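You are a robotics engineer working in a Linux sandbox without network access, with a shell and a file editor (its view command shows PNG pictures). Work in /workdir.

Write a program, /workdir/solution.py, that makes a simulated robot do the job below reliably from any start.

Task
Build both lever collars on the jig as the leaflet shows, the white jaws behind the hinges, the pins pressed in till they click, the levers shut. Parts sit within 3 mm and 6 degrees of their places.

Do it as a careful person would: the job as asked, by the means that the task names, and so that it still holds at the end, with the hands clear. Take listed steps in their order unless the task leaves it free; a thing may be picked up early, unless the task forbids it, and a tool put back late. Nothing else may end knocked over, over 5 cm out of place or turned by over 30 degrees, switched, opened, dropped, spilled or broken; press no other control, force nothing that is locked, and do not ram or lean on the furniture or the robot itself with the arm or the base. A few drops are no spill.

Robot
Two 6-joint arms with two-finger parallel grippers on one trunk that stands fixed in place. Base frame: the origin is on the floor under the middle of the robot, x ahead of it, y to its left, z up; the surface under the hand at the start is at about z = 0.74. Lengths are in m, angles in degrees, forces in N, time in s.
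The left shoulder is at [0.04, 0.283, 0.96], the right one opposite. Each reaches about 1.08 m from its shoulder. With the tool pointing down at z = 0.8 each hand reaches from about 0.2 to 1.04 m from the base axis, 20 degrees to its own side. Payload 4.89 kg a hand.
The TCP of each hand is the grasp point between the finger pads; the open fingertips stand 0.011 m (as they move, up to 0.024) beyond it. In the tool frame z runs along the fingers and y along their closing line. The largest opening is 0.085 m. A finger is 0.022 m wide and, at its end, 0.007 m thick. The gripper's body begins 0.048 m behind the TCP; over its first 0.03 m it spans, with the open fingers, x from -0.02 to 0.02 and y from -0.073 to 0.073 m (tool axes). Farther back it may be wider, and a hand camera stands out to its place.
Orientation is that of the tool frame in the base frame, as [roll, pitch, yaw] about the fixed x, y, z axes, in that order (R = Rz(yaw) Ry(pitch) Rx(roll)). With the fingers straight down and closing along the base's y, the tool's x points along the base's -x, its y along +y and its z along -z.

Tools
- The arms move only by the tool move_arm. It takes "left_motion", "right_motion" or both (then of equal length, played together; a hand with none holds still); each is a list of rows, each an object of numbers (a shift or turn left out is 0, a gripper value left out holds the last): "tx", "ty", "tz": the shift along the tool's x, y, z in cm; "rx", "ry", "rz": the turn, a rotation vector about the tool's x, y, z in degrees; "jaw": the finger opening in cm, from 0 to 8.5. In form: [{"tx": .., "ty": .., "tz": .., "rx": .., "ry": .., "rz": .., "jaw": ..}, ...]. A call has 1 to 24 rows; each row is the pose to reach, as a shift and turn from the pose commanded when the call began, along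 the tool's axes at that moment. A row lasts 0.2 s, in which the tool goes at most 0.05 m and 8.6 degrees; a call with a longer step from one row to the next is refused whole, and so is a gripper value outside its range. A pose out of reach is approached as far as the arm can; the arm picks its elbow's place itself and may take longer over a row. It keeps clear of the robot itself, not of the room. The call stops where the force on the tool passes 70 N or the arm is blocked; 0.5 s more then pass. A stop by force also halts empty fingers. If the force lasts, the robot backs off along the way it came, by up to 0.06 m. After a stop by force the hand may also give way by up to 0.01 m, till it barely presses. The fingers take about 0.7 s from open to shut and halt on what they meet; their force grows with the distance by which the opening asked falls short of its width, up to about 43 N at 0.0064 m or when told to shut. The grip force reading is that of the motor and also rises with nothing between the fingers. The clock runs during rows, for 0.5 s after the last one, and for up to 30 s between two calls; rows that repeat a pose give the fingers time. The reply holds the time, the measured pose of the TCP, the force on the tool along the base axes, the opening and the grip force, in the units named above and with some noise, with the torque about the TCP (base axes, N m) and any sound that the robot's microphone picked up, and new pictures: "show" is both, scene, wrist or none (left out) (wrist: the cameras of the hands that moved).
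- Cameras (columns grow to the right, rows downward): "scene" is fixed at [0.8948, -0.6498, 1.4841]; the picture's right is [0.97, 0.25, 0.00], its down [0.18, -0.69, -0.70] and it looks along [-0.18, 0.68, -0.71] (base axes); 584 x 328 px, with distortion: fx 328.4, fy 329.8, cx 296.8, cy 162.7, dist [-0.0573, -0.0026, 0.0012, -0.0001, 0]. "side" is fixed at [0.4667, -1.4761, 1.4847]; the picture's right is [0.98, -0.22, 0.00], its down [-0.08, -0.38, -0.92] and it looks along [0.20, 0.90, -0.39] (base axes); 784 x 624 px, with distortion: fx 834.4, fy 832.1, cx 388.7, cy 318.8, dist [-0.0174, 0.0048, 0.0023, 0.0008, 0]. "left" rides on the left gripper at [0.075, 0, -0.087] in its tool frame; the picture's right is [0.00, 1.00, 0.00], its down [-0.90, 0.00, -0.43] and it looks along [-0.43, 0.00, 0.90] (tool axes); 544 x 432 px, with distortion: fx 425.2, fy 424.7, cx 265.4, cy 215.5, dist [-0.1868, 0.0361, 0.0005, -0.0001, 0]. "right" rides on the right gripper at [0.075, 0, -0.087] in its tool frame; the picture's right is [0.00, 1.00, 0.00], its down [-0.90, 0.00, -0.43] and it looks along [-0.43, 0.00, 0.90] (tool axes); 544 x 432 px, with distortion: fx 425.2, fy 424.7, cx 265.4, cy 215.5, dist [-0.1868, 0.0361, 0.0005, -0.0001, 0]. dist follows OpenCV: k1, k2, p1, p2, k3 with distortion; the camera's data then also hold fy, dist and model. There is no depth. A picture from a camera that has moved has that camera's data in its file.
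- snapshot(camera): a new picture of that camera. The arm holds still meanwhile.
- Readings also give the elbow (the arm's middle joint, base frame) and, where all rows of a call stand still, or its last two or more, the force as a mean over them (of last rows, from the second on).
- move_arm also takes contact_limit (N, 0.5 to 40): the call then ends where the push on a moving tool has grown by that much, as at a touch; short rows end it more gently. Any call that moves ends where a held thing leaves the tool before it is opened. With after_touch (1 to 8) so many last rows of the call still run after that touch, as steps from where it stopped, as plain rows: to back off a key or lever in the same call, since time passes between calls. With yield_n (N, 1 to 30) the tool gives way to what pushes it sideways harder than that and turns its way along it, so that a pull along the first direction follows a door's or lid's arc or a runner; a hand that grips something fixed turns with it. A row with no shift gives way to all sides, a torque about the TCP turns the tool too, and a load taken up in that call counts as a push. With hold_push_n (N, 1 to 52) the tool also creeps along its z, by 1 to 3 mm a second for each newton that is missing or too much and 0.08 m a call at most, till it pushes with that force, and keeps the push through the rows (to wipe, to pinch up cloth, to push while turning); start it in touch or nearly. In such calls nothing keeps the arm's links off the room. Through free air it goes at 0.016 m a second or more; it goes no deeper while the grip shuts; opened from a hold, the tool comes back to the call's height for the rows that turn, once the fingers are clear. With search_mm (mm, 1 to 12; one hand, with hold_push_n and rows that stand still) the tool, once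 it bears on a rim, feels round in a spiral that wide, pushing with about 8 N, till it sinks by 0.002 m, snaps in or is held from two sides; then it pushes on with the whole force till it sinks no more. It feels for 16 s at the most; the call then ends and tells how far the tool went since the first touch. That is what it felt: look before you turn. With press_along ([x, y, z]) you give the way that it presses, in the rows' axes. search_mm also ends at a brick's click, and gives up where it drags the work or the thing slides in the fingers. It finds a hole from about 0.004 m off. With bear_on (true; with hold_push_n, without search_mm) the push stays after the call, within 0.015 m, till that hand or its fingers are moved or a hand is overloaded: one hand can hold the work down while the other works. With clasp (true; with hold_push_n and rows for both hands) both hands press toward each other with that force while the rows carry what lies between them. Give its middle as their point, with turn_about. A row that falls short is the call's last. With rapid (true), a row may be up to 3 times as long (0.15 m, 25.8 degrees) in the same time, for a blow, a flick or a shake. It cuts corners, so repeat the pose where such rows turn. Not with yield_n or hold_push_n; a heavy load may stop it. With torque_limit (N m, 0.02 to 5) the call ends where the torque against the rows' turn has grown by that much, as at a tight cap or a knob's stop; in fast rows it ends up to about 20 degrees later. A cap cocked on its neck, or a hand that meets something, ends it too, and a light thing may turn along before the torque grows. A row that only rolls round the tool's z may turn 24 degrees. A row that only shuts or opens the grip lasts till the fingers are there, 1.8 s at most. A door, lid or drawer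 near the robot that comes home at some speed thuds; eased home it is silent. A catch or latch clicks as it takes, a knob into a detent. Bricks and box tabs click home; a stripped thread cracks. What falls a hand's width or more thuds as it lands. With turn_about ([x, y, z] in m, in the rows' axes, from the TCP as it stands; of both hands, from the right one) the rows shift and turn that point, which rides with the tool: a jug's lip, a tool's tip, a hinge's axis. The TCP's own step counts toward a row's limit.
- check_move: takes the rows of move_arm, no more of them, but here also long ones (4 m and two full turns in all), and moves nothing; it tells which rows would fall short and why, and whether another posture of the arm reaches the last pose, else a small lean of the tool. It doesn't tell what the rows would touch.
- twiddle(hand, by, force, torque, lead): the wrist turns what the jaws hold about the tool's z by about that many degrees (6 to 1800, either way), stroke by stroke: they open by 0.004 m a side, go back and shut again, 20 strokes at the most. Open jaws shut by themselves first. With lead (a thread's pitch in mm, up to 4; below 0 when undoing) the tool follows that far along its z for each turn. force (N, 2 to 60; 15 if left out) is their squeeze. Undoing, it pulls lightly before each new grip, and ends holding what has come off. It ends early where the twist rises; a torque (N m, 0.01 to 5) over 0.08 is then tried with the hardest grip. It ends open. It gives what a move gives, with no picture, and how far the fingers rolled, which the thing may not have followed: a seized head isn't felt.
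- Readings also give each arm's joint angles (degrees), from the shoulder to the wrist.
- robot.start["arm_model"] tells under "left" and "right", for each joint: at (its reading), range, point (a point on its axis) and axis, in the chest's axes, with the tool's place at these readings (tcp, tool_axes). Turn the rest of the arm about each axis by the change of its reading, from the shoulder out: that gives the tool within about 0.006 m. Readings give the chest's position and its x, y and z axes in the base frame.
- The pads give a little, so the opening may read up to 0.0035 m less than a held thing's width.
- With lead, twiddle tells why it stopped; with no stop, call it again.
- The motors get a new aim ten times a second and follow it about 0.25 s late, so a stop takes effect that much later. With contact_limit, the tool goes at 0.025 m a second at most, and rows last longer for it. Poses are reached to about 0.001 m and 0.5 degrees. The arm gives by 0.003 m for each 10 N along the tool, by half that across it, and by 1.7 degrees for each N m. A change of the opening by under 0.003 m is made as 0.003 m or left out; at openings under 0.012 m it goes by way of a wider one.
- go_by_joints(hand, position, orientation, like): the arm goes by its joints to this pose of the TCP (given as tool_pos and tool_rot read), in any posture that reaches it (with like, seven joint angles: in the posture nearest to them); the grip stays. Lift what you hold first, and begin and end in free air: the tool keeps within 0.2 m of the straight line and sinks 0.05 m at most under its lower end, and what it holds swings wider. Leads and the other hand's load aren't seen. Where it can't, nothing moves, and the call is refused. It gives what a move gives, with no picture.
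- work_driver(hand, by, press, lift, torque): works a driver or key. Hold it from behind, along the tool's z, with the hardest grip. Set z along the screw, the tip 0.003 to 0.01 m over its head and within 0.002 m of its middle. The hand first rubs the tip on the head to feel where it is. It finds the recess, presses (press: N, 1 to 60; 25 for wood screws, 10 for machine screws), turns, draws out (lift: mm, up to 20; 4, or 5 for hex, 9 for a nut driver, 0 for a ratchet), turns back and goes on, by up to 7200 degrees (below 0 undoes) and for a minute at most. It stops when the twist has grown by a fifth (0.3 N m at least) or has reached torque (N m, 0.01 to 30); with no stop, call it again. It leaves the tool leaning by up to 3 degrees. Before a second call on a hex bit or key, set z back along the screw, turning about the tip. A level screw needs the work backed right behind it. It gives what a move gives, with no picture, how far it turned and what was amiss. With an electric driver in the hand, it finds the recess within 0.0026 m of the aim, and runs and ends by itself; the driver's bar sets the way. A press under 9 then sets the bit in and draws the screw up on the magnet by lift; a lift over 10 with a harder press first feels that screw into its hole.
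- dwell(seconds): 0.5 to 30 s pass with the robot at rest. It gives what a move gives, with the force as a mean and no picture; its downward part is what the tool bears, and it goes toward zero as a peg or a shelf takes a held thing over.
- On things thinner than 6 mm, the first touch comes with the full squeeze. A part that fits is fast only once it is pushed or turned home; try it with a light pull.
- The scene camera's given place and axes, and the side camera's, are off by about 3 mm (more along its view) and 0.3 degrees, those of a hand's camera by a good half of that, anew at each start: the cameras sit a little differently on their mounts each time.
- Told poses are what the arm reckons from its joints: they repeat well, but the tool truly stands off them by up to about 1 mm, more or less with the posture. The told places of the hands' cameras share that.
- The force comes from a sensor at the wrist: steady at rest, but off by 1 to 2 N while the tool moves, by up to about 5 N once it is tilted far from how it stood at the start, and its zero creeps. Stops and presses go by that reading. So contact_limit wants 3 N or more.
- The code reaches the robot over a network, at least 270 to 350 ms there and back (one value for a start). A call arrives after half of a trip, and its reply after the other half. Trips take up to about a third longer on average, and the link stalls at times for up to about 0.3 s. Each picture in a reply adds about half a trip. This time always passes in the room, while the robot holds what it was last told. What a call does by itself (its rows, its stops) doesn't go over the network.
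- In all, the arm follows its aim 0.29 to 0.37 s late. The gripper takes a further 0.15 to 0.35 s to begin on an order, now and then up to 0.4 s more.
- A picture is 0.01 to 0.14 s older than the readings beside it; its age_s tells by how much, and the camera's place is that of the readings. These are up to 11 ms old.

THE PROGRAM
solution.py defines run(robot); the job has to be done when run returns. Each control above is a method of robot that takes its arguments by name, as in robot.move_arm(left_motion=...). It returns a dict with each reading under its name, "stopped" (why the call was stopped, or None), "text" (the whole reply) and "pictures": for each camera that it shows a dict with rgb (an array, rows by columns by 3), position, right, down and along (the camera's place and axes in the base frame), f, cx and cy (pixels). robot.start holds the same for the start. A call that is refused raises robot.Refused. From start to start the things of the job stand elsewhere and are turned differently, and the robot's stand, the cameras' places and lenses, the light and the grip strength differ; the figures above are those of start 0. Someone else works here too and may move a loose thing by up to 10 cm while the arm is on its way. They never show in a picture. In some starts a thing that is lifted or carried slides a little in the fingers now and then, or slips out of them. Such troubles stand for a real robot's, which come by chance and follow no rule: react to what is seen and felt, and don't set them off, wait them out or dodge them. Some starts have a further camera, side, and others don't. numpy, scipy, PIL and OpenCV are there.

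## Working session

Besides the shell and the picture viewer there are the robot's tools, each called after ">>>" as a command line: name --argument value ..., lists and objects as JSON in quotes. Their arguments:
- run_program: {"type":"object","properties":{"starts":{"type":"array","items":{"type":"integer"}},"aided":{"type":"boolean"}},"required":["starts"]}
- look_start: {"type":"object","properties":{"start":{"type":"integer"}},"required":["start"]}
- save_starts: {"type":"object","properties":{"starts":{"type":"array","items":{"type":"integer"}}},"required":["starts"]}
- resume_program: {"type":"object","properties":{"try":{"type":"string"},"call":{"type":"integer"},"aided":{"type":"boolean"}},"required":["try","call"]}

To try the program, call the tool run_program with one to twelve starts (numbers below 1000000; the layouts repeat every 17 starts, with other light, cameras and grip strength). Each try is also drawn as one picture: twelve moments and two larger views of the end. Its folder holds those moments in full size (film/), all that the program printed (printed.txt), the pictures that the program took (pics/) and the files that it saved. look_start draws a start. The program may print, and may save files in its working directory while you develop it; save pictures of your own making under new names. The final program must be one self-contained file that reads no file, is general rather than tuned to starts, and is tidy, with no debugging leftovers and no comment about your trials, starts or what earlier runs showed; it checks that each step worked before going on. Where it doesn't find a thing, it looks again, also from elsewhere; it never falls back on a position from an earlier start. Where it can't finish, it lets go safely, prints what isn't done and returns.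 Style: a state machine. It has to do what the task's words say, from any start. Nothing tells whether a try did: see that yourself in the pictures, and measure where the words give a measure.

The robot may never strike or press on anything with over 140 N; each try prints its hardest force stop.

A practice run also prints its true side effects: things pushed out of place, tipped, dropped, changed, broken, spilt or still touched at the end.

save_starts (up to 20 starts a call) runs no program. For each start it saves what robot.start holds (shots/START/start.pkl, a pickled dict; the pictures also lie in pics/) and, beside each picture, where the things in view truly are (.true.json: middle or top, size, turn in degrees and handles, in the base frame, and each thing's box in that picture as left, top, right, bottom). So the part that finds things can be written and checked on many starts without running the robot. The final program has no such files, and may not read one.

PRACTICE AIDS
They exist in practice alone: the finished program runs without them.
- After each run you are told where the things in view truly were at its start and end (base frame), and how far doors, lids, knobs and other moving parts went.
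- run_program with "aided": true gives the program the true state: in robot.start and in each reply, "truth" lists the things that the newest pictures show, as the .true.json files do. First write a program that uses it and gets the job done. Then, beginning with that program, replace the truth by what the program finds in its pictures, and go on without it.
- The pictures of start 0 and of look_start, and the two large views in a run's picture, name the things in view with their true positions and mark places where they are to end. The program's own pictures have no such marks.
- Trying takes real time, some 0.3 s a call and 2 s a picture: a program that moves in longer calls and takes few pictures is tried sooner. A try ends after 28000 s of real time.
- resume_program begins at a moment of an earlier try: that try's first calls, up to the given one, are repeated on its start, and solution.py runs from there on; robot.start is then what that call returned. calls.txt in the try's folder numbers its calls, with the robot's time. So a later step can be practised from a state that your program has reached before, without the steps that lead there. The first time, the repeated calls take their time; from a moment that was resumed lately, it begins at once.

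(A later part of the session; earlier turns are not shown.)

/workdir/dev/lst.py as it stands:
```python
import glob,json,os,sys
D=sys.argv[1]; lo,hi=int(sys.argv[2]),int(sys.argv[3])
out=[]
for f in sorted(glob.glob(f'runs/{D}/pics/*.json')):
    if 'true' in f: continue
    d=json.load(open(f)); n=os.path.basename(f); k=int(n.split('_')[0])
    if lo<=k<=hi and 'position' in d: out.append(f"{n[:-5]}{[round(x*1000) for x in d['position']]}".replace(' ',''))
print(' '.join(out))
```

```bash
cd /workdir && cat src/a_geometry.py src/b_parts.py
```

```text
"""Builds two lever collars on a jig: rings, white jaws, pads, levers, pins, and then the levers shut.

The things are found by fitting their known shapes to the hand cameras' pictures.  Parts are set in with
guarded moves, and each step is checked by sight, touch or sound.  The state machine is `Job`:

    find_jig > survey > locate > choose > plan > approach > pick > insert | slide_in | align | set_down
    > check > verdict > press > square > choose ... > shut > check ... > inspect > finish

Whatever goes wrong leads to `recover`, which frees the hand, and from there back to `locate`.
"""

import itertools

import cv2
import numpy as np
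from scipy import ndimage
from scipy.spatial.transform import Rotation

# ----------------------------------------------------------------------------
# Geometry.  Lengths are in mm, angles in degrees, poses are 4 x 4 matrices.
# ----------------------------------------------------------------------------

X, Y, Z = np.eye(3)


def unit(v):
    v = np.asarray(v, float)
    return v / np.maximum(np.linalg.norm(v, axis=-1, keepdims=True), 1e-12)


def cross(a, b):
    return np.array([a[1] * b[2] - a[2] * b[1], a[2] * b[0] - a[0] * b[2], a[0] * b[1] - a[1] * b[0]])


def pose(at=(0, 0, 0), axes=None):
    T = np.eye(4)
    T[:3, 3] = at
    if axes is not None:
        T[:3, :3] = axes
    return T


def shift(x=0.0, y=0.0, z=0.0):
    return pose((x, y, z))


def turn(axis, angle):
    return pose(axes=Rotation.from_rotvec(unit(axis) * angle, degrees=True).as_matrix())


def inv(T):
    return pose(-T[:3, :3].T @ T[:3, 3], T[:3, :3].T)


def apply(T, points):
    return np.asarray(points, float) @ T[:3, :3].T + T[:3, 3]


def nudge(v):
    """The pose that shifts by v[:3] and turns by the rotation vector v[3:]."""
    return pose(v[:3], Rotation.from_rotvec(v[3:], degrees=True).as_matrix())


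def difference(A, B):
    """The v for which A @ nudge(v) is B."""
    D = inv(A) @ B
    return np.r_[D[:3, 3], Rotation.from_matrix(D[:3, :3]).as_rotvec(degrees=True)]


def apart(A, B):
    """Distance and angle between two poses."""
    v = difference(A, B)
    return np.linalg.norm(v[:3]), np.linalg.norm(v[3:])


def angle_between(a, b):
    return np.degrees(np.arccos(np.clip(unit(a) @ unit(b), -1, 1)))


def heading(v):
    return np.degrees(np.arctan2(v[1], v[0]))


def plumb(T):
    """The pose without its tilt."""
    return pose(T[:3, 3]) @ turn(Z, heading(T[:3, 0]))


def wrap(angle):
    return (angle + 180.0) % 360.0 - 180.0


def circle(radius, n=20, phase=0.0):
    a = np.radians(phase + np.arange(n) * 360.0 / n)
    return radius * np.c_[np.cos(a), np.sin(a)]


def octagon(apothem):
    return circle(apothem / np.cos(np.pi / 8), 8, -22.5)


def rectangle(x0, x1, y0, y1):
    return np.array([(x0, y0), (x1, y0), (x1, y1), (x0, y1)], float)


class Solid:
    """A convex prism or frustum between two heights, made of one stuff."""

    def __init__(self, stuff, foot, z0, z1, top=None, smooth=False, place=None):
        foot = np.asarray(foot, float)
        top = foot if top is None else np.asarray(top, float)
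        n = len(foot)
        i, j = np.arange(n), (np.arange(n) + 1) % n
        corners = np.r_[np.c_[foot, np.full(n, z0)], np.c_[top, np.full(n, z1)]]
        if place is not None:
            corners = apply(place, corners)
        sides = np.cross(corners[j] - corners[i], corners[n + i] - corners[i])
        cap = np.cross(corners[1] - corners[0], corners[2] - corners[1])
        normals = unit(np.r_[sides, [cap, cap]])
        on_face = corners[np.r_[i, 0, n]]
        normals *= np.sign(np.sum(normals * (on_face - corners.mean(0)), 1))[:, None]
        self.stuff, self.corners, self.normals = stuff, corners, normals
        self.offsets = np.sum(normals * on_face, 1)
        self.edges = np.r_[np.c_[i, j], np.c_[n + i, n + j], np.c_[j, n + j]]
        self.edge_faces = np.r_[np.c_[i, np.full(n, n)], np.c_[i, np.full(n, n + 1)], np.c_[i, j]]
        self.edge_smooth = np.r_[np.zeros(2 * n, bool), np.full(n, smooth)]


def cylinder(stuff, radius, z0, z1, top_radius=None, at=(0, 0), n=20):
    wider = 2 / (1 + np.cos(np.pi / n))
    top = None if top_radius is None else circle(top_radius * wider, n) + at
    return Solid(stuff, circle(radius * wider, n) + at, z0, z1, top, smooth=True)


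def bore(radius, at, z, side=1):
    """The rim of a hole in a face that looks up (side 1) or down (side -1)."""
    rim = np.c_[circle(radius * 1.006, 20) + at, np.full(20, z)]
    return rim, side * Z


class Shape:
    """A union of convex solids, with lines drawn on it, that can cast rays and list its edges."""

    def __init__(self, solids, lines=()):
        self.solids = solids
        width = max(len(s.normals) for s in solids)
        self.normals = np.array([np.resize(s.normals, (width, 3)) for s in solids])
        self.offsets = np.array([np.resize(s.offsets, width) for s in solids])
        self.stuffs = np.array([s.stuff for s in solids])
        self.corners = np.concatenate([s.corners for s in solids])
        self.middles = np.array([s.corners.mean(0) for s in solids])
        self.radii = np.array([np.linalg.norm(s.corners - s.corners.mean(0), axis=1).max() for s in solids])
        ends = [s.corners[s.edges] for s in solids]
        faces = [s.normals[s.edge_faces] for s in solids]
        smooth = [s.edge_smooth for s in solids]
        solid_edges = sum(map(len, ends))
        for loop, normal in lines:
            ends.append(np.stack([loop, np.roll(loop, -1, 0)], 1))
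            faces.append(np.tile(normal, (len(loop), 2, 1)))
            smooth.append(np.zeros(len(loop), bool))
        self.ends, self.faces, self.smooth = map(np.concatenate, (ends, faces, smooth))
        self.drawn = np.arange(len(self.ends)) >= solid_edges

    def cast(self, origin, rays):
        """For each unit ray: the distance to the first hit, the stuff there (0: none) and its normal."""
        depth, stuff, normal = np.full(len(rays), np.inf), np.zeros(len(rays), int), np.zeros((len(rays), 3))
        to_middle = self.middles - origin
        near = np.sum(to_middle ** 2, 1) - (rays @ to_middle.T) ** 2 < self.radii ** 2
        for k in np.flatnonzero(near.any(0)):
            rows = np.flatnonzero(near[:, k])
            slope = rays[rows] @ self.normals[k].T
            t = (self.offsets[k] - self.normals[k] @ origin) / np.where(np.abs(slope) < 1e-9, 1e-9, slope)
            entering = np.where(slope <= -1e-9, t, -np.inf)
            face = entering.argmax(1)
            enter, leave = entering.max(1), np.where(slope > -1e-9, t, np.inf).min(1)
            hit = (enter < leave) & (enter > 0) & (enter < depth[rows])
            depth[rows[hit]], stuff[rows[hit]] = enter[hit], self.stuffs[k]
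            normal[rows[hit]] = self.normals[k][face[hit]]
        return depth, stuff, normal

    def gap(self, points):
        """How far each point lies outside the shape at least (below 0: inside)."""
        return np.min([(points @ s.normals.T - s.offsets).max(1) for s in self.solids], 0)

    def skin(self, spacing):
        """Points on all edges and faces, about that far apart."""
        points = []
        for s in self.solids:
            n = len(s.corners) // 2
            for t in np.linspace(0, 1, int(np.linalg.norm(s.corners[n] - s.corners[0]) / spacing) + 2):
                loop = s.corners[:n] * (1 - t) + s.corners[n:] * t
                for a, b in zip(loop, np.roll(loop, -1, 0)):
                    points.append(np.linspace(a, b, int(np.linalg.norm(b - a) / spacing) + 1, endpoint=False))
        return np.concatenate(points)


class Thing:
    """A shape at a pose."""

    def __init__(self, shape, at):
        self.shape, self.at = shape, at

    def cast(self, origin, rays):
        depth, stuff, normal = self.shape.cast(apply(inv(self.at), origin), rays @ self.at[:3, :3])
        return depth, stuff, normal @ self.at[:3, :3].T

    def gap(self, points):
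        return self.shape.gap(apply(inv(self.at), points))


def cast(things, origin, rays):
    """The first hits of rays among several things: distance, stuff, normal, index of the thing."""
    depth, stuff = np.full(len(rays), np.inf), np.zeros(len(rays), int)
    normal, which = np.zeros((len(rays), 3)), np.full(len(rays), -1)
    for k, thing in enumerate(things):
        d, s, n = thing.cast(origin, rays)
        nearer = d < depth
        depth[nearer], stuff[nearer], normal[nearer], which[nearer] = d[nearer], s[nearer], n[nearer], k
    return depth, stuff, normal, which


# ----------------------------------------------------------------------------
# The shapes of the things of the job and of the gripper.
# ----------------------------------------------------------------------------

ORANGE, BLUE, WOOD, BLACK, WHITE, STEEL, PALE, FINGER = range(1, 9)
FEATURELESS = (STEEL, FINGER)

TABLE, BOARD_THICKNESS, JIG_THICKNESS, RIB_HEIGHT = 740.0, 12.0, 14.0, 5.0
RING_HEIGHT, LEDGE_HEIGHT, PAD_HEIGHT = 36.0, 5.0, 31.0
PIN_LENGTH, HEAD_HEIGHT, HOLDER_HEIGHT = 44.0, 8.5, 29.5
HINGE = shift(46.5)                                      # in the ring's frame
SLOTS = [turn(Z, a) @ shift(28.6, 0, LEDGE_HEIGHT) for a in (0, 180, 90, -90)]
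BOSSES = [shift(8, y) @ turn(Z, 180) for y in (65, -50)]  # in the jig's frame
JIG_ON_BOARD = shift(-38, 0, JIG_THICKNESS)
WALL = 670.0                                             # to the left of the board's middle
GROUND_GAP = 0.7                                         # under the fingertips, in a low grip
RACKS, HOLDERS = (-86, -26), ((50, -200), (50, -270))    # in the board's frame
RACK_PLACES = [shift(x, -170 - 50 * k) for x in RACKS for k in range(4)]


def ring_shape(outer=37.5, thin=32.4, thick=25.8, foot=0.0, top=35.8, ledge=4.8, lug=9.5, end=54.5):
    def wall(a, b):
        return np.array([(a, -a), (b, -b), (b, b), (a, a)]) * (1, np.tan(np.pi / 8))
    solids = [Solid(ORANGE, wall(thick if k % 2 else thin, outer), foot, top, place=turn(Z, 45 * k)) for k in range(8)]
    solids += [Solid(ORANGE, wall(thick, thin), foot, ledge, place=turn(Z, 90 * k)) for k in range(4)]
    solids += [Solid(ORANGE, rectangle(outer, end, -lug, lug), z0, z1) for z0, z1 in ((foot, 4.7), (31.1, top))]
    return Shape(solids, [bore(3.3, HINGE[:2, 3], z) for z in (4.7, top)])


def lever_shape(foot=0.5, top=24.4, radius=7.4):
    outer = [(5.1, 5), (2, 20.9), (-21.9, 41.8), (-33, 56.6)]
    inner = [(-2.7, 5), (-5.4, 17.9), (-26.7, 37.7), (-36.9, 53.9)]
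    arm = [Solid(BLACK, [outer[k], outer[k + 1], inner[k + 1], inner[k]], foot, top) for k in range(3)]
    return Shape([cylinder(BLACK, radius, foot, top)] + arm, [bore(3.3, (0, 0), top), bore(3.3, (0, 0), foot, -1)])


def pad_shape(stuff, half=3.4, back=12.4, front=9.3, foot=0.5, top=30.5):
    return Shape([Solid(stuff, [(-half, -front), (half, -back), (half, back), (-half, front)], foot, top)])


def pin_shape(radius=2.55, head=5.9, point=1.4, taper=2.0, neck=PIN_LENGTH - HEAD_HEIGHT, top=PIN_LENGTH):
    return Shape([cylinder(STEEL, point, 0, taper, radius), cylinder(STEEL, radius, taper, neck),
                  cylinder(STEEL, head, neck, top)])


def jig_shape(boss=24.6, top=RIB_HEIGHT - 0.5, face=-0.9, x=62.5, y=120.0):
    rib = [(52.2, 16.6), (52.2, 23.4), (27.1, 45.8), (18.7, 37.3), (38.9, 16.6)]
    return Shape([Solid(BLUE, rectangle(-x, x, -y, y), -JIG_THICKNESS, face)]
                 + [Solid(STEEL, foot, face, top, place=place) for place in BOSSES for foot in (octagon(boss), rib)])


def board_shape(gap=4.7, rail=9.4, height=12.0, near=-145.0, far=-345.0):
    rails = [Solid(WOOD, rectangle(x + s * gap, x + s * rail, far, near), 0, height) for x in RACKS for s in (-1, 1)]
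    holders = [cylinder(WOOD, 9, 0, HOLDER_HEIGHT, at=at) for at in HOLDERS]
    return Shape([Solid(PALE, rectangle(-140, 140, -360, 360), -BOARD_THICKNESS, 0)] + rails + holders,
                 [bore(3.3, at, HOLDER_HEIGHT) for at in HOLDERS])


def fingertip(opening):
    """How far the fingertips stand beyond the TCP."""
    return np.sqrt(57.5 ** 2 - (opening / 2 - 5.5) ** 2) - 33


def finger_shape(opening):
    """The two finger pads as the camera sees them, in the tool's frame."""
    h, t = opening / 2, fingertip(opening) - 0.8
    corner = circle(4.9, 12)[:4] + (6.1, t - 4.9)
    profile = np.r_[[(11, t - 36)], corner, corner[::-1] * (-1, 1), [(-11, t - 36)]]
    return Shape([Solid(FINGER, profile, s * (h + 0.2), s * (h + 6.8), place=turn(X, 90)) for s in (1, -1)])


def gripper_boxes(opening):
    """Boxes (low and high corner) that hold the gripper, in the tool's frame.  The first two are the pads."""
    h, t = opening / 2, fingertip(opening)
    finger = [((-11, h, t - 38), (11, h + 7, t)),
              ((-9, h + 7, t - 38), (9, h + 13.5, t - 6)),
              ((-20, h, t - 60), (20, h + 31, t - 38)),
              ((-20, min(h, 8), t - 72), (20, min(h + 46, 73), min(t - 54, -44 if h > 8 else 0)))]
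    return np.array(mirrored(finger) + [((-20, -73, -110), (20, 73, -46)), ((-38, -44, -170), (38, 44, -60)),
                                        ((38, -23, -125), (106, 23, -76))], float)


def mirrored(boxes):
    """The boxes of one finger, each followed by that of the other."""
    return [np.sort(np.array(box) * (1, side, 1), 0) for box in boxes for side in (1, -1)]


def box_shape(stuff, boxes):
    return Shape([Solid(stuff, rectangle(a[0], b[0], a[1], b[1]), a[2], b[2]) for a, b in boxes])


def spread_over(low, high, counts):
    """A grid of points in a box."""
    return np.array(list(itertools.product(*map(np.linspace, low, high, counts))))


def box_skin(boxes, spacing, edges_only=False):
    """Points on the faces, or only the edges, of boxes."""
    points = []
    for low, high in boxes:
        grid = spread_over(low, high, np.ceil((high - low) / spacing).astype(int) + 1)
        points.append(grid[(np.isclose(grid, low) | np.isclose(grid, high)).sum(1) > edges_only])
    return np.concatenate(points)


class Gripper:
    """Points on the gripper for all openings from `narrow` to `wide`: dense on the fingers, sparse on the rest."""

    def __init__(self, narrow, wide):
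        both = np.stack([gripper_boxes(narrow), gripper_boxes(wide)])
        swept = np.stack([both[:, :, 0].min(0), both[:, :, 1].max(0)], 1)
        self.fingers, self.body = box_skin(swept[:4], 4.0, edges_only=True), box_skin(swept[4:], 15.0)


def carried(poses, points):
    """The points at each of many poses."""
    poses = np.asarray(poses, np.float32)
    return np.asarray(points, np.float32) @ poses[..., :3, :3].swapaxes(-1, -2) + poses[..., None, :3, 3]


class Grip:
    """One way to take a part between the fingers.

    `contacts` are the points on which the pads may bear, `closing` is the line along which they close.
    The fingers come from `toward`, tilted about that line, reach `depths` beyond the contacts' middle and
    stand `slides` beside it.  An `exact` grip is good enough to fit the part with; in it the camera should
    have a free view of the part's origin.  On slanting faces the fingers may close further, by `taper`.
    """

    def __init__(self, shape, contacts, closing, tilts, depths, slides=(0,), toward=-Z, slack=10.0, taper=0.0,
                 exact=False):
        self.contacts, self.closing, self.exact, self.skin = contacts, unit(closing), exact, shape.skin(4.0)
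        along = contacts @ self.closing
        self.width = np.ptp(along)
        self.opening, self.narrowest = min(self.width + slack, 85.0), self.width - taper - 3
        self.gripper = Gripper(self.width, self.opening)
        self.middle = contacts.mean(0) + self.closing * (along.min() + self.width / 2 - along.mean())
        self.far_side = along > self.middle @ self.closing
        tools = []
        for tilt, side, depth, slide in itertools.product(tilts, (1, -1), depths, slides):
            ahead, across = turn(self.closing, tilt)[:3, :3] @ toward, side * self.closing
            tools.append(pose(self.middle, np.c_[cross(across, ahead), across, ahead])
                         @ shift(slide, 0, depth - fingertip(self.width)))
        self.nominal = np.array(tools)

    def lifted(self, at, rise):
        """The grasps from above on a part at this pose that must be raised to clear the ground, raised so."""
        up = at[2, :3] - self.closing * (self.closing @ at[2, :3])
        tools = self.nominal[(self.nominal[:, :3, 2] @ at[2, :3] < -0.3) & (up @ up > 0.8)]
        lift = rise(carried(at @ tools, self.gripper.fingers)) + GROUND_GAP
        tools[:, :3, 3] += lift[:, None] * up / max(up @ up, 0.8)
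        return tools[lift > 0]

    def rated(self, tools):
        """Those of the tool poses (in the part's frame) that hold the part without running into it, with costs."""
        back = np.linalg.inv(tools)
        x, _, z = np.moveaxis(carried(back, self.contacts), -1, 0)
        within = np.minimum(11 - np.abs(x), fingertip(self.width) - z)
        sides = [within[:, side] for side in (self.far_side, ~self.far_side)]
        hold = np.minimum(*[np.clip(side / 3, 0, 1).mean(1) for side in sides])
        good = np.flatnonzero(np.minimum(*[side.max(1) for side in sides]) > 1.7)
        points = carried(back[good], self.skin)
        for low, high in gripper_boxes(self.width + 2.4):
            free = ~((points > low) & (points < high)).all(-1).any(-1)
            good, points = good[free], points[free]
        blind = self.exact & (back[:, 0, 3] < -25) & (self.width < 30)
        costs = 4 * (1 - hold) + 0.03 * np.abs(x.mean(1)) + 0.02 * z.mean(1) + 6 * blind
        return tools[good], costs[good]


class Kind:
    """A sort of part.

    `downs` are its directions that point down where it rests on a level top, the likely ones first;
    `alike` are the turns that map it onto itself, `rivals` those that nearly do.
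    """

    def __init__(self, name, shape, downs=(-Z,), grips=(), alike=(), rivals=(), likely=None):
        self.name, self.shape, self.stuff, self.grips = name, shape, shape.stuffs[0], grips
        self.alike, self.rivals, self.likely = [np.eye(4), *alike], rivals, likely or len(downs)
        self.downs, self.skin = unit(downs), shape.skin(4.0)
        self.middle = (shape.corners.min(0) + shape.corners.max(0)) / 2
        self.radius = np.linalg.norm(shape.corners - self.middle, axis=1).max()
        self.rests = [self.laid(np.eye(4), down) for down in self.downs]
        self.rests = [shift(*-apply(rest, self.middle)[:2]) @ rest for rest in self.rests]

    def laid(self, at, down, level=0.0):
        """The pose nearest to `at` in which the part rests on that level with `down` downward."""
        now = unit(at[:3, :3] @ down)
        axis = cross(now, -Z) if abs(now[2]) < 1 - 1e-9 else X
        middle = apply(at, self.middle)
        at = pose(middle) @ turn(axis, angle_between(now, -Z)) @ pose(-middle) @ at
        return shift(z=level - apply(at, self.shape.corners)[:, 2].min()) @ at


def flat(angle):
    """The level direction at that heading."""
    return turn(Z, angle)[:3, 0]


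def ring_kind():
    shape = ring_shape()
    faces = spread_over((-37.5, -6, 18), (37.5, 6, 30), (2, 3, 4))
    tilts = [*range(-40, 41, 10), *range(-135, -49, 15), *range(60, 136, 15)]
    grips = [Grip(shape, apply(turn(Z, a), faces), flat(a), tilts, (12, 8), exact=True) for a in (45, 90, 135)]
    return Kind("ring", shape, [-Z] + [flat(a) for a in range(90, 271, 45)], grips,
                rivals=[turn(Z, a) for a in range(45, 360, 45)], likely=1)


def lever_kind():
    shape = lever_shape()
    tail, arm = shift(-24.3, 39.7) @ turn(Z, 124.5), shift(-1.7, 19.4) @ turn(Z, 138)
    around = range(-180, 180, 15)
    grips = [Grip(shape, apply(tail, spread_over((3, -3, 12), (17, 3, 23), (4, 2, 4))), tail[:3, 1],
                  range(-40, 41, 10), (9, 6, 3), (0, -3, 3), slack=7, exact=True),
             Grip(shape, apply(arm, spread_over((8, -3.5, 10), (22, 3.5, 22), (4, 2, 4))), arm[:3, 1],
                  range(-30, 31, 15), (9, 5)),
             Grip(shape, apply(arm, spread_over((2, -2, 0), (16, 2, 25), (4, 3, 2))), Z,
                  around, (6,), (0, -6, 6), toward=arm[:3, 1])]
    for angle in (118, 130, 134):
        ends = [-7.5 * flat(angle)[:2], (-33, 56.6), (-36.9, 53.9)]
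        grips.append(Grip(shape, np.array([(*end, z) for end in ends for z in np.linspace(5, 20, 11)]), flat(angle),
                          around, (8,), (0, -5, 5), slack=12))
    return Kind("lever", shape, [-Z, flat(-152), flat(44.5), Z], grips, likely=3)


def pad_kind(name, stuff):
    shape = pad_shape(stuff)
    centre = shift(z=PAD_HEIGHT / 2)
    grips = [Grip(shape, spread_over((-3.3, -7, 19), (3.3, 7, 29), (2, 3, 5)), X,
                  range(-40, 41, 10), (8.5, 6, 3.5), slack=9, exact=True),
             Grip(shape, spread_over((-3, -12.3, 9), (3, 12.3, 22), (3, 2, 6)), Y,
                  range(-165, 166, 15), (6, 0), (0, -4, 4, -8, 8), taper=4),
             Grip(shape, spread_over((-3, -7, 0), (3, 7, PAD_HEIGHT), (3, 3, 2)), Z, (0, 180), (5,), toward=X)]
    return Kind(name, shape, [-Z, X, -X], grips, alike=[centre @ turn(X, 180) @ inv(centre)], rivals=[turn(Z, 180)])


def pin_kind():
    shape = pin_shape()
    grips = [Grip(shape, spread_over((0, -6, 36), (0, 6, 43.5), (1, 2, 6)), -Y,
                  (0, 10, 20, 30, 38, 46, 54, 62, 84), (9,), (0, -3, 3, -6, 6, -9, 9), slack=8, exact=True),
             Grip(shape, spread_over((0, -2.8, 3), (0, 2.8, 33), (1, 2, 11)), -Y,
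                  (70, 84, 98, 112), (6,), range(-20, 21, 4), slack=8)]
    down, centre = (0.995, 0, -0.1), shift(z=PIN_LENGTH / 2)
    return Kind("pin", shape, [down, Z], grips, alike=[turn(Z, a) for a in range(15, 360, 15)],
                rivals=[centre @ turn(down, 180) @ inv(centre)], likely=1)


JIG, BOARD = Kind("jig", jig_shape()), Kind("board", board_shape())
RING, LEVER, PIN = ring_kind(), lever_kind(), pin_kind()
PAD, JAW = pad_kind("pad", BLACK), pad_kind("jaw", WHITE)
```

```bash
cd /workdir && python3 dev/lst.py 027_start131 60 246; cat src/f_find.py
```

```text
063_right[774,-489,865] 065_right[680,68,916] 075_right[709,-56,897] 082_right[709,-55,927] 084_right[729,123,915] 094_right[710,-171,898] 101_right[709,-170,927] 103_right[728,-215,932] 114_right[756,-130,943] 119_right[756,-132,962] 131_right[790,-315,932] 141_right[755,-245,944] 146_right[754,-245,961] 158_right[789,-215,932] 166_right[814,19,944] 172_right[814,20,962] 184_right[789,-416,931] 194_right[710,-83,944] 200_right[708,-84,963] 211_right[729,-265,932] 220_right[710,-26,944] 226_right[709,-26,962] 238_right[729,-315,931] 246_right[812,-95,944]


# ----------------------------------------------------------------------------
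# Finding the parts in the pictures.
# ----------------------------------------------------------------------------

# How far a part may be from a guess: shifts and turns along the base axes.
FREE, UPRIGHT = (5, 5, 5, 7, 7, 10), (4, 4, 0.3, 0.05, 0.05, 8)


def moved(kind, at, v, axes=None):
    """The pose after a shift v[:3] and a turn v[3:] about the part's middle, along these axes or the base's."""
    frame = pose(apply(at, kind.middle), axes)
    return frame @ nudge(v) @ inv(frame) @ at


class Sighting:
    """A part's shape fitted to the views from a guess.  `belief` tells how well it agrees with them (0 to 1)."""

    def __init__(self, kind, guess, views, others, spread, reaches=(8, 5, 3, 2), axes=None):
        middle = apply(guess, kind.middle)
        near = [t for t in others if t.kind in (BOARD, JIG) or np.linalg.norm(t.middle - middle) < kind.radius + 110]
        self.kind, self.at, self.belief, self.edges, self.shown = kind, guess, 0.0, 0.0, 0.0
        self.views = [view for view in views if view.inside(view.project(apply(guess, kind.skin[::5]))).mean() > 0.1]
        if not self.views:
            return
        self.fit = Fit(lambda v: [(view, view.at, [Thing(kind.shape, moved(kind, guess, v, axes))], near + view.hiding)
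                                  for view in self.views], spread, reaches)
        self.at = moved(kind, guess, self.fit.v, axes)
        telling = self.fit.outline
        if kind is JAW:    # it is as pale as the board, so the edges of the board and its racks prove nothing
            board = [t for t in near if t.kind is BOARD]
            telling = telling & ~np.concatenate([e.shared(self.views[k], board) for k, _, e in self.fit.edges])
        self.edges = self.fit.agree[telling].sum() / max(telling.sum(), 12)
        shares, grids = zip(*[pixels_on(Thing(kind.shape, self.at), view, near) for view in self.views])
        likenesses = np.concatenate([view.like(kind.stuff, grid) for view, grid in zip(self.views, grids)])
        self.shown, self.colour = sum(shares), likenesses.sum() / max(len(likenesses), 8)
        self.belief = self.edges * (1 if kind is JIG else self.colour ** 2)

    def confirms(self, belief):
        """Whether a part is where it was expected.  Sheen and glare can bleach its colour, but leave its outline."""
        return self.belief > belief or (self.kind.stuff in (ORANGE, BLACK) and self.edges > 0.62)


def pixels_on(thing, view, others, count=22):
    """The share of a thing that a view should show, and a grid of pixels that should show it."""
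    pixels = view.project(apply(thing.at, thing.shape.corners))
    grid = spread_over(pixels.min(0), pixels.max(0), (count, count))
    grid = grid[thing.cast(view.at[:3, 3], view.rays(grid))[1] == thing.shape.stuffs[0]]
    shown = view.inside(grid) & (cast([thing] + others + view.hiding, view.at[:3, 3], view.rays(grid))[3] == 0)
    return shown.sum() / max(len(grid), 1), grid[shown]


def slot_filled(pad, views, others):
    """Whether the views show that a pad or jaw at this pose hides the ring behind it."""
    bare = []
    for view in views:
        grid = pixels_on(pad, view, others, 40)[1]
        bare.append(view.like(ORANGE, grid[cast(others, view.at[:3, 3], view.rays(grid))[1] == ORANGE]))
    bare = np.concatenate(bare)
    return len(bare) > 25 and bare.mean() < 0.55


def rested(world, kind, at):
    """The pose at rest on a level top that is close to this pose, if there is one."""
    down = max(kind.downs, key=lambda d: -(at[:3, :3] @ d)[2])
    points = apply(at, kind.skin)
    levels = world.level(points)
    laid = kind.laid(at, down, levels.max())
    distance, angle = np.linalg.norm(apply(laid, kind.middle) - apply(at, kind.middle)), apart(laid, at)[1]
    return laid if distance < 3.5 and angle < 9 and np.mean(levels == levels.max()) > 0.5 else None


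def squared(kind, at):
    """A pin's pose with its y level; it looks the same however it is turned about its axis."""
    if kind is not PIN or abs(at[2, 2]) > 0.999:
        return at
    y = unit(cross(at[:3, 2], -Z))
    return pose(at[:3, 3], np.c_[cross(y, at[:3, 2]), y, at[:3, 2]])


def settle(world, kind, guess, views, others):
    """Fits a part in any pose, tries the poses that look alike, and prefers rest on a level top."""
    best = Sighting(kind, guess, views, others, FREE)
    if best.belief > 0.15:
        rivals = [Sighting(kind, squared(kind, best.at) @ rival, views, others, FREE, (4, 2)) for rival in kind.rivals]
        best = max([best] + rivals, key=lambda s: s.belief)
        best.belief -= 0.16 if kind is PIN else 0.08
        for laid in (rested(world, kind, squared(kind, at)) for at in (best.at, guess)):
            if laid is not None:
                best = max(best, Sighting(kind, laid, views, others, UPRIGHT, (4, 2.5, 2)), key=lambda s: s.belief)
    best.at = squared(kind, best.at)
    return best


class Clues:
    """The edges in a view that could belong to a kind of part and that the known things don't explain."""

    def __init__(self, view, kind, known, distance):
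        self.view, self.power = view, 2 if kind.stuff in (WHITE, STEEL) else 1
        self.scale = view.focal[0] / distance
        covered = view.cover(known + view.hiding, (ORANGE, BLACK, WHITE, FINGER))
        if self.power == 2:
            free = 1 - cv2.dilate(covered | view.wireframe(known), np.ones((5, 5), np.uint8))
            slope = gradient(lightness(view.rgb), 1.0)
            sharp = np.maximum(np.abs(slope) - 1.15 * np.abs(gradient(lightness(view.rgb), 3.0)) - 0.004, 0)
            plain = cv2.dilate(view.likeness(kind.stuff), np.ones((3, 3), np.uint8))
            field = (slope / (np.abs(slope) + 1e-6)) ** 2 * np.tanh(sharp / 0.015) * free * plain
            self.field = 1.5 * ndimage.gaussian_filter(field, 0.55 * self.scale)
        else:
            blur = max(1.2, kind.radius / 18 * self.scale)
            free = 1 - cv2.dilate(covered, np.ones((5, 5), np.uint8))
            self.field = -gradient(view.likeness(kind.stuff) * free, blur)
            self.field *= 2.5 * blur
        self.field[[0, -1]] = self.field[:, [0, -1]] = 0

    def any_near(self, point, radius):
        x, y = self.view.project(point)
        box = np.clip(np.array([y, y, x, x]) + np.array([-1, 1, -1, 1]) * radius * self.scale, 0, None).astype(int)
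        return np.sum(np.abs(self.field[box[0]:box[1], box[2]:box[3]]) > 0.3) > 30

    def votes(self, thing, middle, shifts):
        """How well the thing's outline meets the edges, for each shift of it."""
        pixels, outward, length = outline(self.view, thing)
        offsets = self.view.project(middle + shifts) - self.view.project(middle)
        x, y = (np.clip(pixels[:, k] + offsets[:, k, None] + 0.5, 0, self.view.size[k] - 1).astype(np.int32)
                for k in (0, 1))
        return ((self.field[y, x] @ outward.conj() ** self.power).real - 0.15 * len(pixels)) * length / self.scale


def outline(view, thing, size=160, every=6):
    """Pixels on a thing's outline, the outward direction at each, and the length that each stands for."""
    pixels = view.project(apply(thing.at, thing.shape.corners))
    zoom = (size - 4) / np.ptp(pixels, axis=0).max()
    corner = pixels.min(0) - 2 / zoom
    points = np.round((pixels - corner) * zoom).astype(np.int32)
    mask = np.zeros((size, size), np.uint8)
    for own in np.split(points, np.cumsum([len(s.corners) for s in thing.shape.solids])[:-1]):
        cv2.fillConvexPoly(mask, cv2.convexHull(own), 1)
    loops = [c[:, 0] @ (1, 1j) for c in cv2.findContours(mask, cv2.RETR_LIST, cv2.CHAIN_APPROX_NONE)[0] if len(c) > 20]
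    at = np.concatenate([loop[::every] for loop in loops])
    chord = np.concatenate([(np.roll(loop, -every // 2) - np.roll(loop, every // 2))[::every] for loop in loops])
    return np.c_[at.real, at.imag] / zoom + corner, 1j * chord / (np.abs(chord) + 1e-6), np.abs(chord).mean() / zoom


def gradient(image, blur):
    """The slope of a picture as complex numbers."""
    dy, dx = np.gradient(cv2.GaussianBlur(image.astype(np.float32), (0, 0), blur))
    return dx + 1j * dy


def perches(world, relief, kind, spot, reach, step):
    """Shifts within reach of a spot on the table, up to all heights at which a part may rest on something."""
    count, room = int(2 * reach / step) + 1, int(0.6 * kind.radius)
    shifts = spread_over((-reach, -reach, 0), (reach, reach, 64), (count, count, 17))
    feet = spot + shifts
    floor = np.min([world.level(feet + room * flat(angle)) for angle in range(0, 360, 90)], 0)
    return shifts[(feet[:, 2] > floor - 2.5) & (relief.rise(feet[:, None], room) > -2.5)]


def guesses(world, relief, kind, clues, spots, reach, rests):
    """The most promising poses of a part within reach of the spots: at rest on a level top, or tilted from there."""
    def best_shifted(at, shifts):
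        middle = apply(at, kind.middle)
        telling = [c for c in clues if c.any_near(middle + shifts.mean(0), 1.5 * reach)]
        votes = sum((c.votes(Thing(kind.shape, at), middle, shifts) for c in telling), np.zeros(len(shifts)))
        return votes.max(), pose(shifts[votes.argmax()]) @ at

    def distinct(found, count):
        chosen = []
        for votes, at in sorted(found, key=lambda f: -f[0]):
            if votes > 0 and len(chosen) < count and all(np.any(np.array(apart(at, other)) > (kind.radius / 2, 25))
                                                         for _, other in chosen):
                chosen.append((votes, at))
        return chosen

    step, found = kind.radius / 14, []
    places = [(spot, perches(world, relief, kind, spot, reach, step)) for spot in spots]
    for rest in rests:
        at_rest = [best_shifted(pose(spot) @ turn(Z, yaw) @ rest, shifts)
                   for spot, shifts in places for yaw in range(0, 360, 10)]
        found += distinct(at_rest, 12 // len(rests))
    shifts = spread_over((-2 * step,) * 3, (2 * step,) * 3, (7, 7, 5))
    turns = np.c_[np.zeros((6, 3)), np.r_[np.eye(3), -np.eye(3)]]
    climbed = []
    for votes, at in found:
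        for angle in (14, 14, 7, 7):
            tilted = [best_shifted(moved(kind, at, v * angle), shifts) for v in turns]
            better = max(tilted, key=lambda f: f[0])
            votes, at = better if better[0] > 1.08 * votes else (votes, at)
        climbed.append((votes, at))
    return [at for _, at in distinct(climbed, 7)]


def plausible(world, relief, kind, at):
    """Whether a further part could be at this pose: borne by something, inside of nothing, and not a known one."""
    points = apply(at, kind.skin)
    return (world.in_work_area(points.mean(0)) and relief.rise(points, 2) > -5 and points[:, 2].min() > world.table - 4
            and all(np.mean(thing.gap(points) < -2.5) < 0.03 for thing in world.things())
            and all(np.mean(thing.gap(points) < 1.5) < 0.6 for thing in world.things() if thing.kind is kind))


def pin_in_hole(world, views, around, radius):
    """The best sighting of a further pin that stands in a holder or a hinge, or leans in an upper lug."""
    known, mouth = world.things(), shift(z=RING_HEIGHT - 2.5)
    leaning = [mouth @ turn(flat(angle), 17) @ shift(z=-3.5) for angle in range(0, 360, 45)]
    holes = [(world.board.at @ shift(x, y), [np.eye(4)]) for x, y in HOLDERS]
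    holes += [(ring.at @ HINGE, leaning + [shift(z=z) for z in range(3, 34, 6)]) for ring in known if ring.kind is RING]
    sightings = [Sighting(PIN, hole @ stand, views, known, (0.7, 0.7, 1.5, 3, 3, 0.05), (6, 4, 2.5, 2))
                 for hole, stands in holes if np.linalg.norm((hole[:3, 3] - around)[:2]) < radius
                 and not any(t.kind is PIN and np.linalg.norm((t.middle - hole[:3, 3])[:2]) < 6 for t in known)
                 for stand in stands]
    return max((s for s in sightings if s.shown > 0.3 and s.belief > 0.3), key=lambda s: s.belief, default=None)


def search(world, kind, views, around, radius, hints=()):
    """The best sighting of a part of this kind, other than the known ones, within the radius of a point."""
    known, relief, reach = world.things(), Relief(world), 0.5 * kind.radius + 14
    clues = [Clues(view, kind, known, np.linalg.norm(view.at[:3, 3] - around)) for view in views]
    steps = np.arange(-20, 21) * 2 * reach
    spots = [np.r_[around[:2] + (x, y), world.table] for x in steps for y in steps if np.hypot(x, y) < radius + reach]
    spots = [spot for spot in spots if world.in_work_area(spot, reach)
             and any(c.any_near(spot + (0, 0, 20), 1.5 * reach + 8) for c in clues)]
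    best = pin_in_hole(world, views, around, radius) if kind is PIN else None
    for rests, enough in ((kind.rests[:kind.likely], 0.3), (kind.rests[kind.likely:], 0.55)):
        if best and best.belief > 0.5:
            break
        for guess in [*hints, *guesses(world, relief, kind, clues, spots, reach, rests)]:
            sighting = settle(world, kind, guess, views, known)
            needed = max(enough, 0.5 * world.doubts(apply(sighting.at, kind.middle)), best.belief if best else 0)
            if sighting.shown > 0.7 and sighting.belief > needed and plausible(world, relief, kind, sighting.at):
                best = sighting
    return best


def jig_guesses(view):
    """Poses of the jig that blue patches in a view suggest."""
    count, labels, stats, _ = cv2.connectedComponentsWithStats((view.likeness(BLUE) > 0.5).astype(np.uint8))
    for k in np.flatnonzero(stats[1:, cv2.CC_STAT_AREA] > 250) + 1:
        points = view.on_level(np.argwhere(labels == k)[:, ::-1], TABLE + BOARD_THICKNESS + JIG_THICKNESS)
        centre, (width, length), angle = cv2.minAreaRect(points[:, :2].astype(np.float32))
        within_reach = 400 < centre[0] < 1050 and abs(centre[1]) < 600
        if within_reach and 40 < min(width, length) < 160 and max(width, length) < 290:
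            yaw = (angle + 90 * (width > length) + 90) % 180 - 90
            yield shift(*centre, points[0, 2]) @ turn(Z, yaw)


def sight_jig(views):
    """The best sighting of the bare jig in these views, if any."""
    sightings = [Sighting(JIG, guess, [view], [], (15, 15, 0.3, 0.05, 0.05, 8), (14, 9, 5, 3))
                 for view in views for guess in jig_guesses(view)]
    return max(sightings, key=lambda s: s.belief * s.shown, default=None)


def calibrate(views, jig, others):
    """How a hand's camera truly sits and where the jig is, from views of the jig between the open fingers."""
    opening = np.mean([view.opening for view in views])
    h, t = opening / 2, fingertip(opening)
    links = [((-11, h + 7, t - 40), (13, h + 20, t - 11)), ((-20, h - 3, t - 60), (20, h + 31, t - 36))]
    pads, links = finger_shape(opening), box_shape(FINGER, mirrored(links))

    def jig_at(v):
        return jig @ nudge(np.r_[v[6:9], 0, 0, v[9]])

    def scenes(v):
        return [scene for view in views for camera in [view.at @ nudge(v[:6])] for scene in (
            (view, camera, [Thing(JIG.shape, jig_at(v))], others + view.hiding),
            (view, camera, [Thing(pads, view.tool)], [Thing(links, view.tool)]))]

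    fit = Fit(scenes, (1.8, 1.8, 3, 0.2, 0.2, 0.2, 5, 5, 2, 2), (12, 8, 5, 3, 2))
    return fit.v[:6], jig_at(fit.v), fit.score
```

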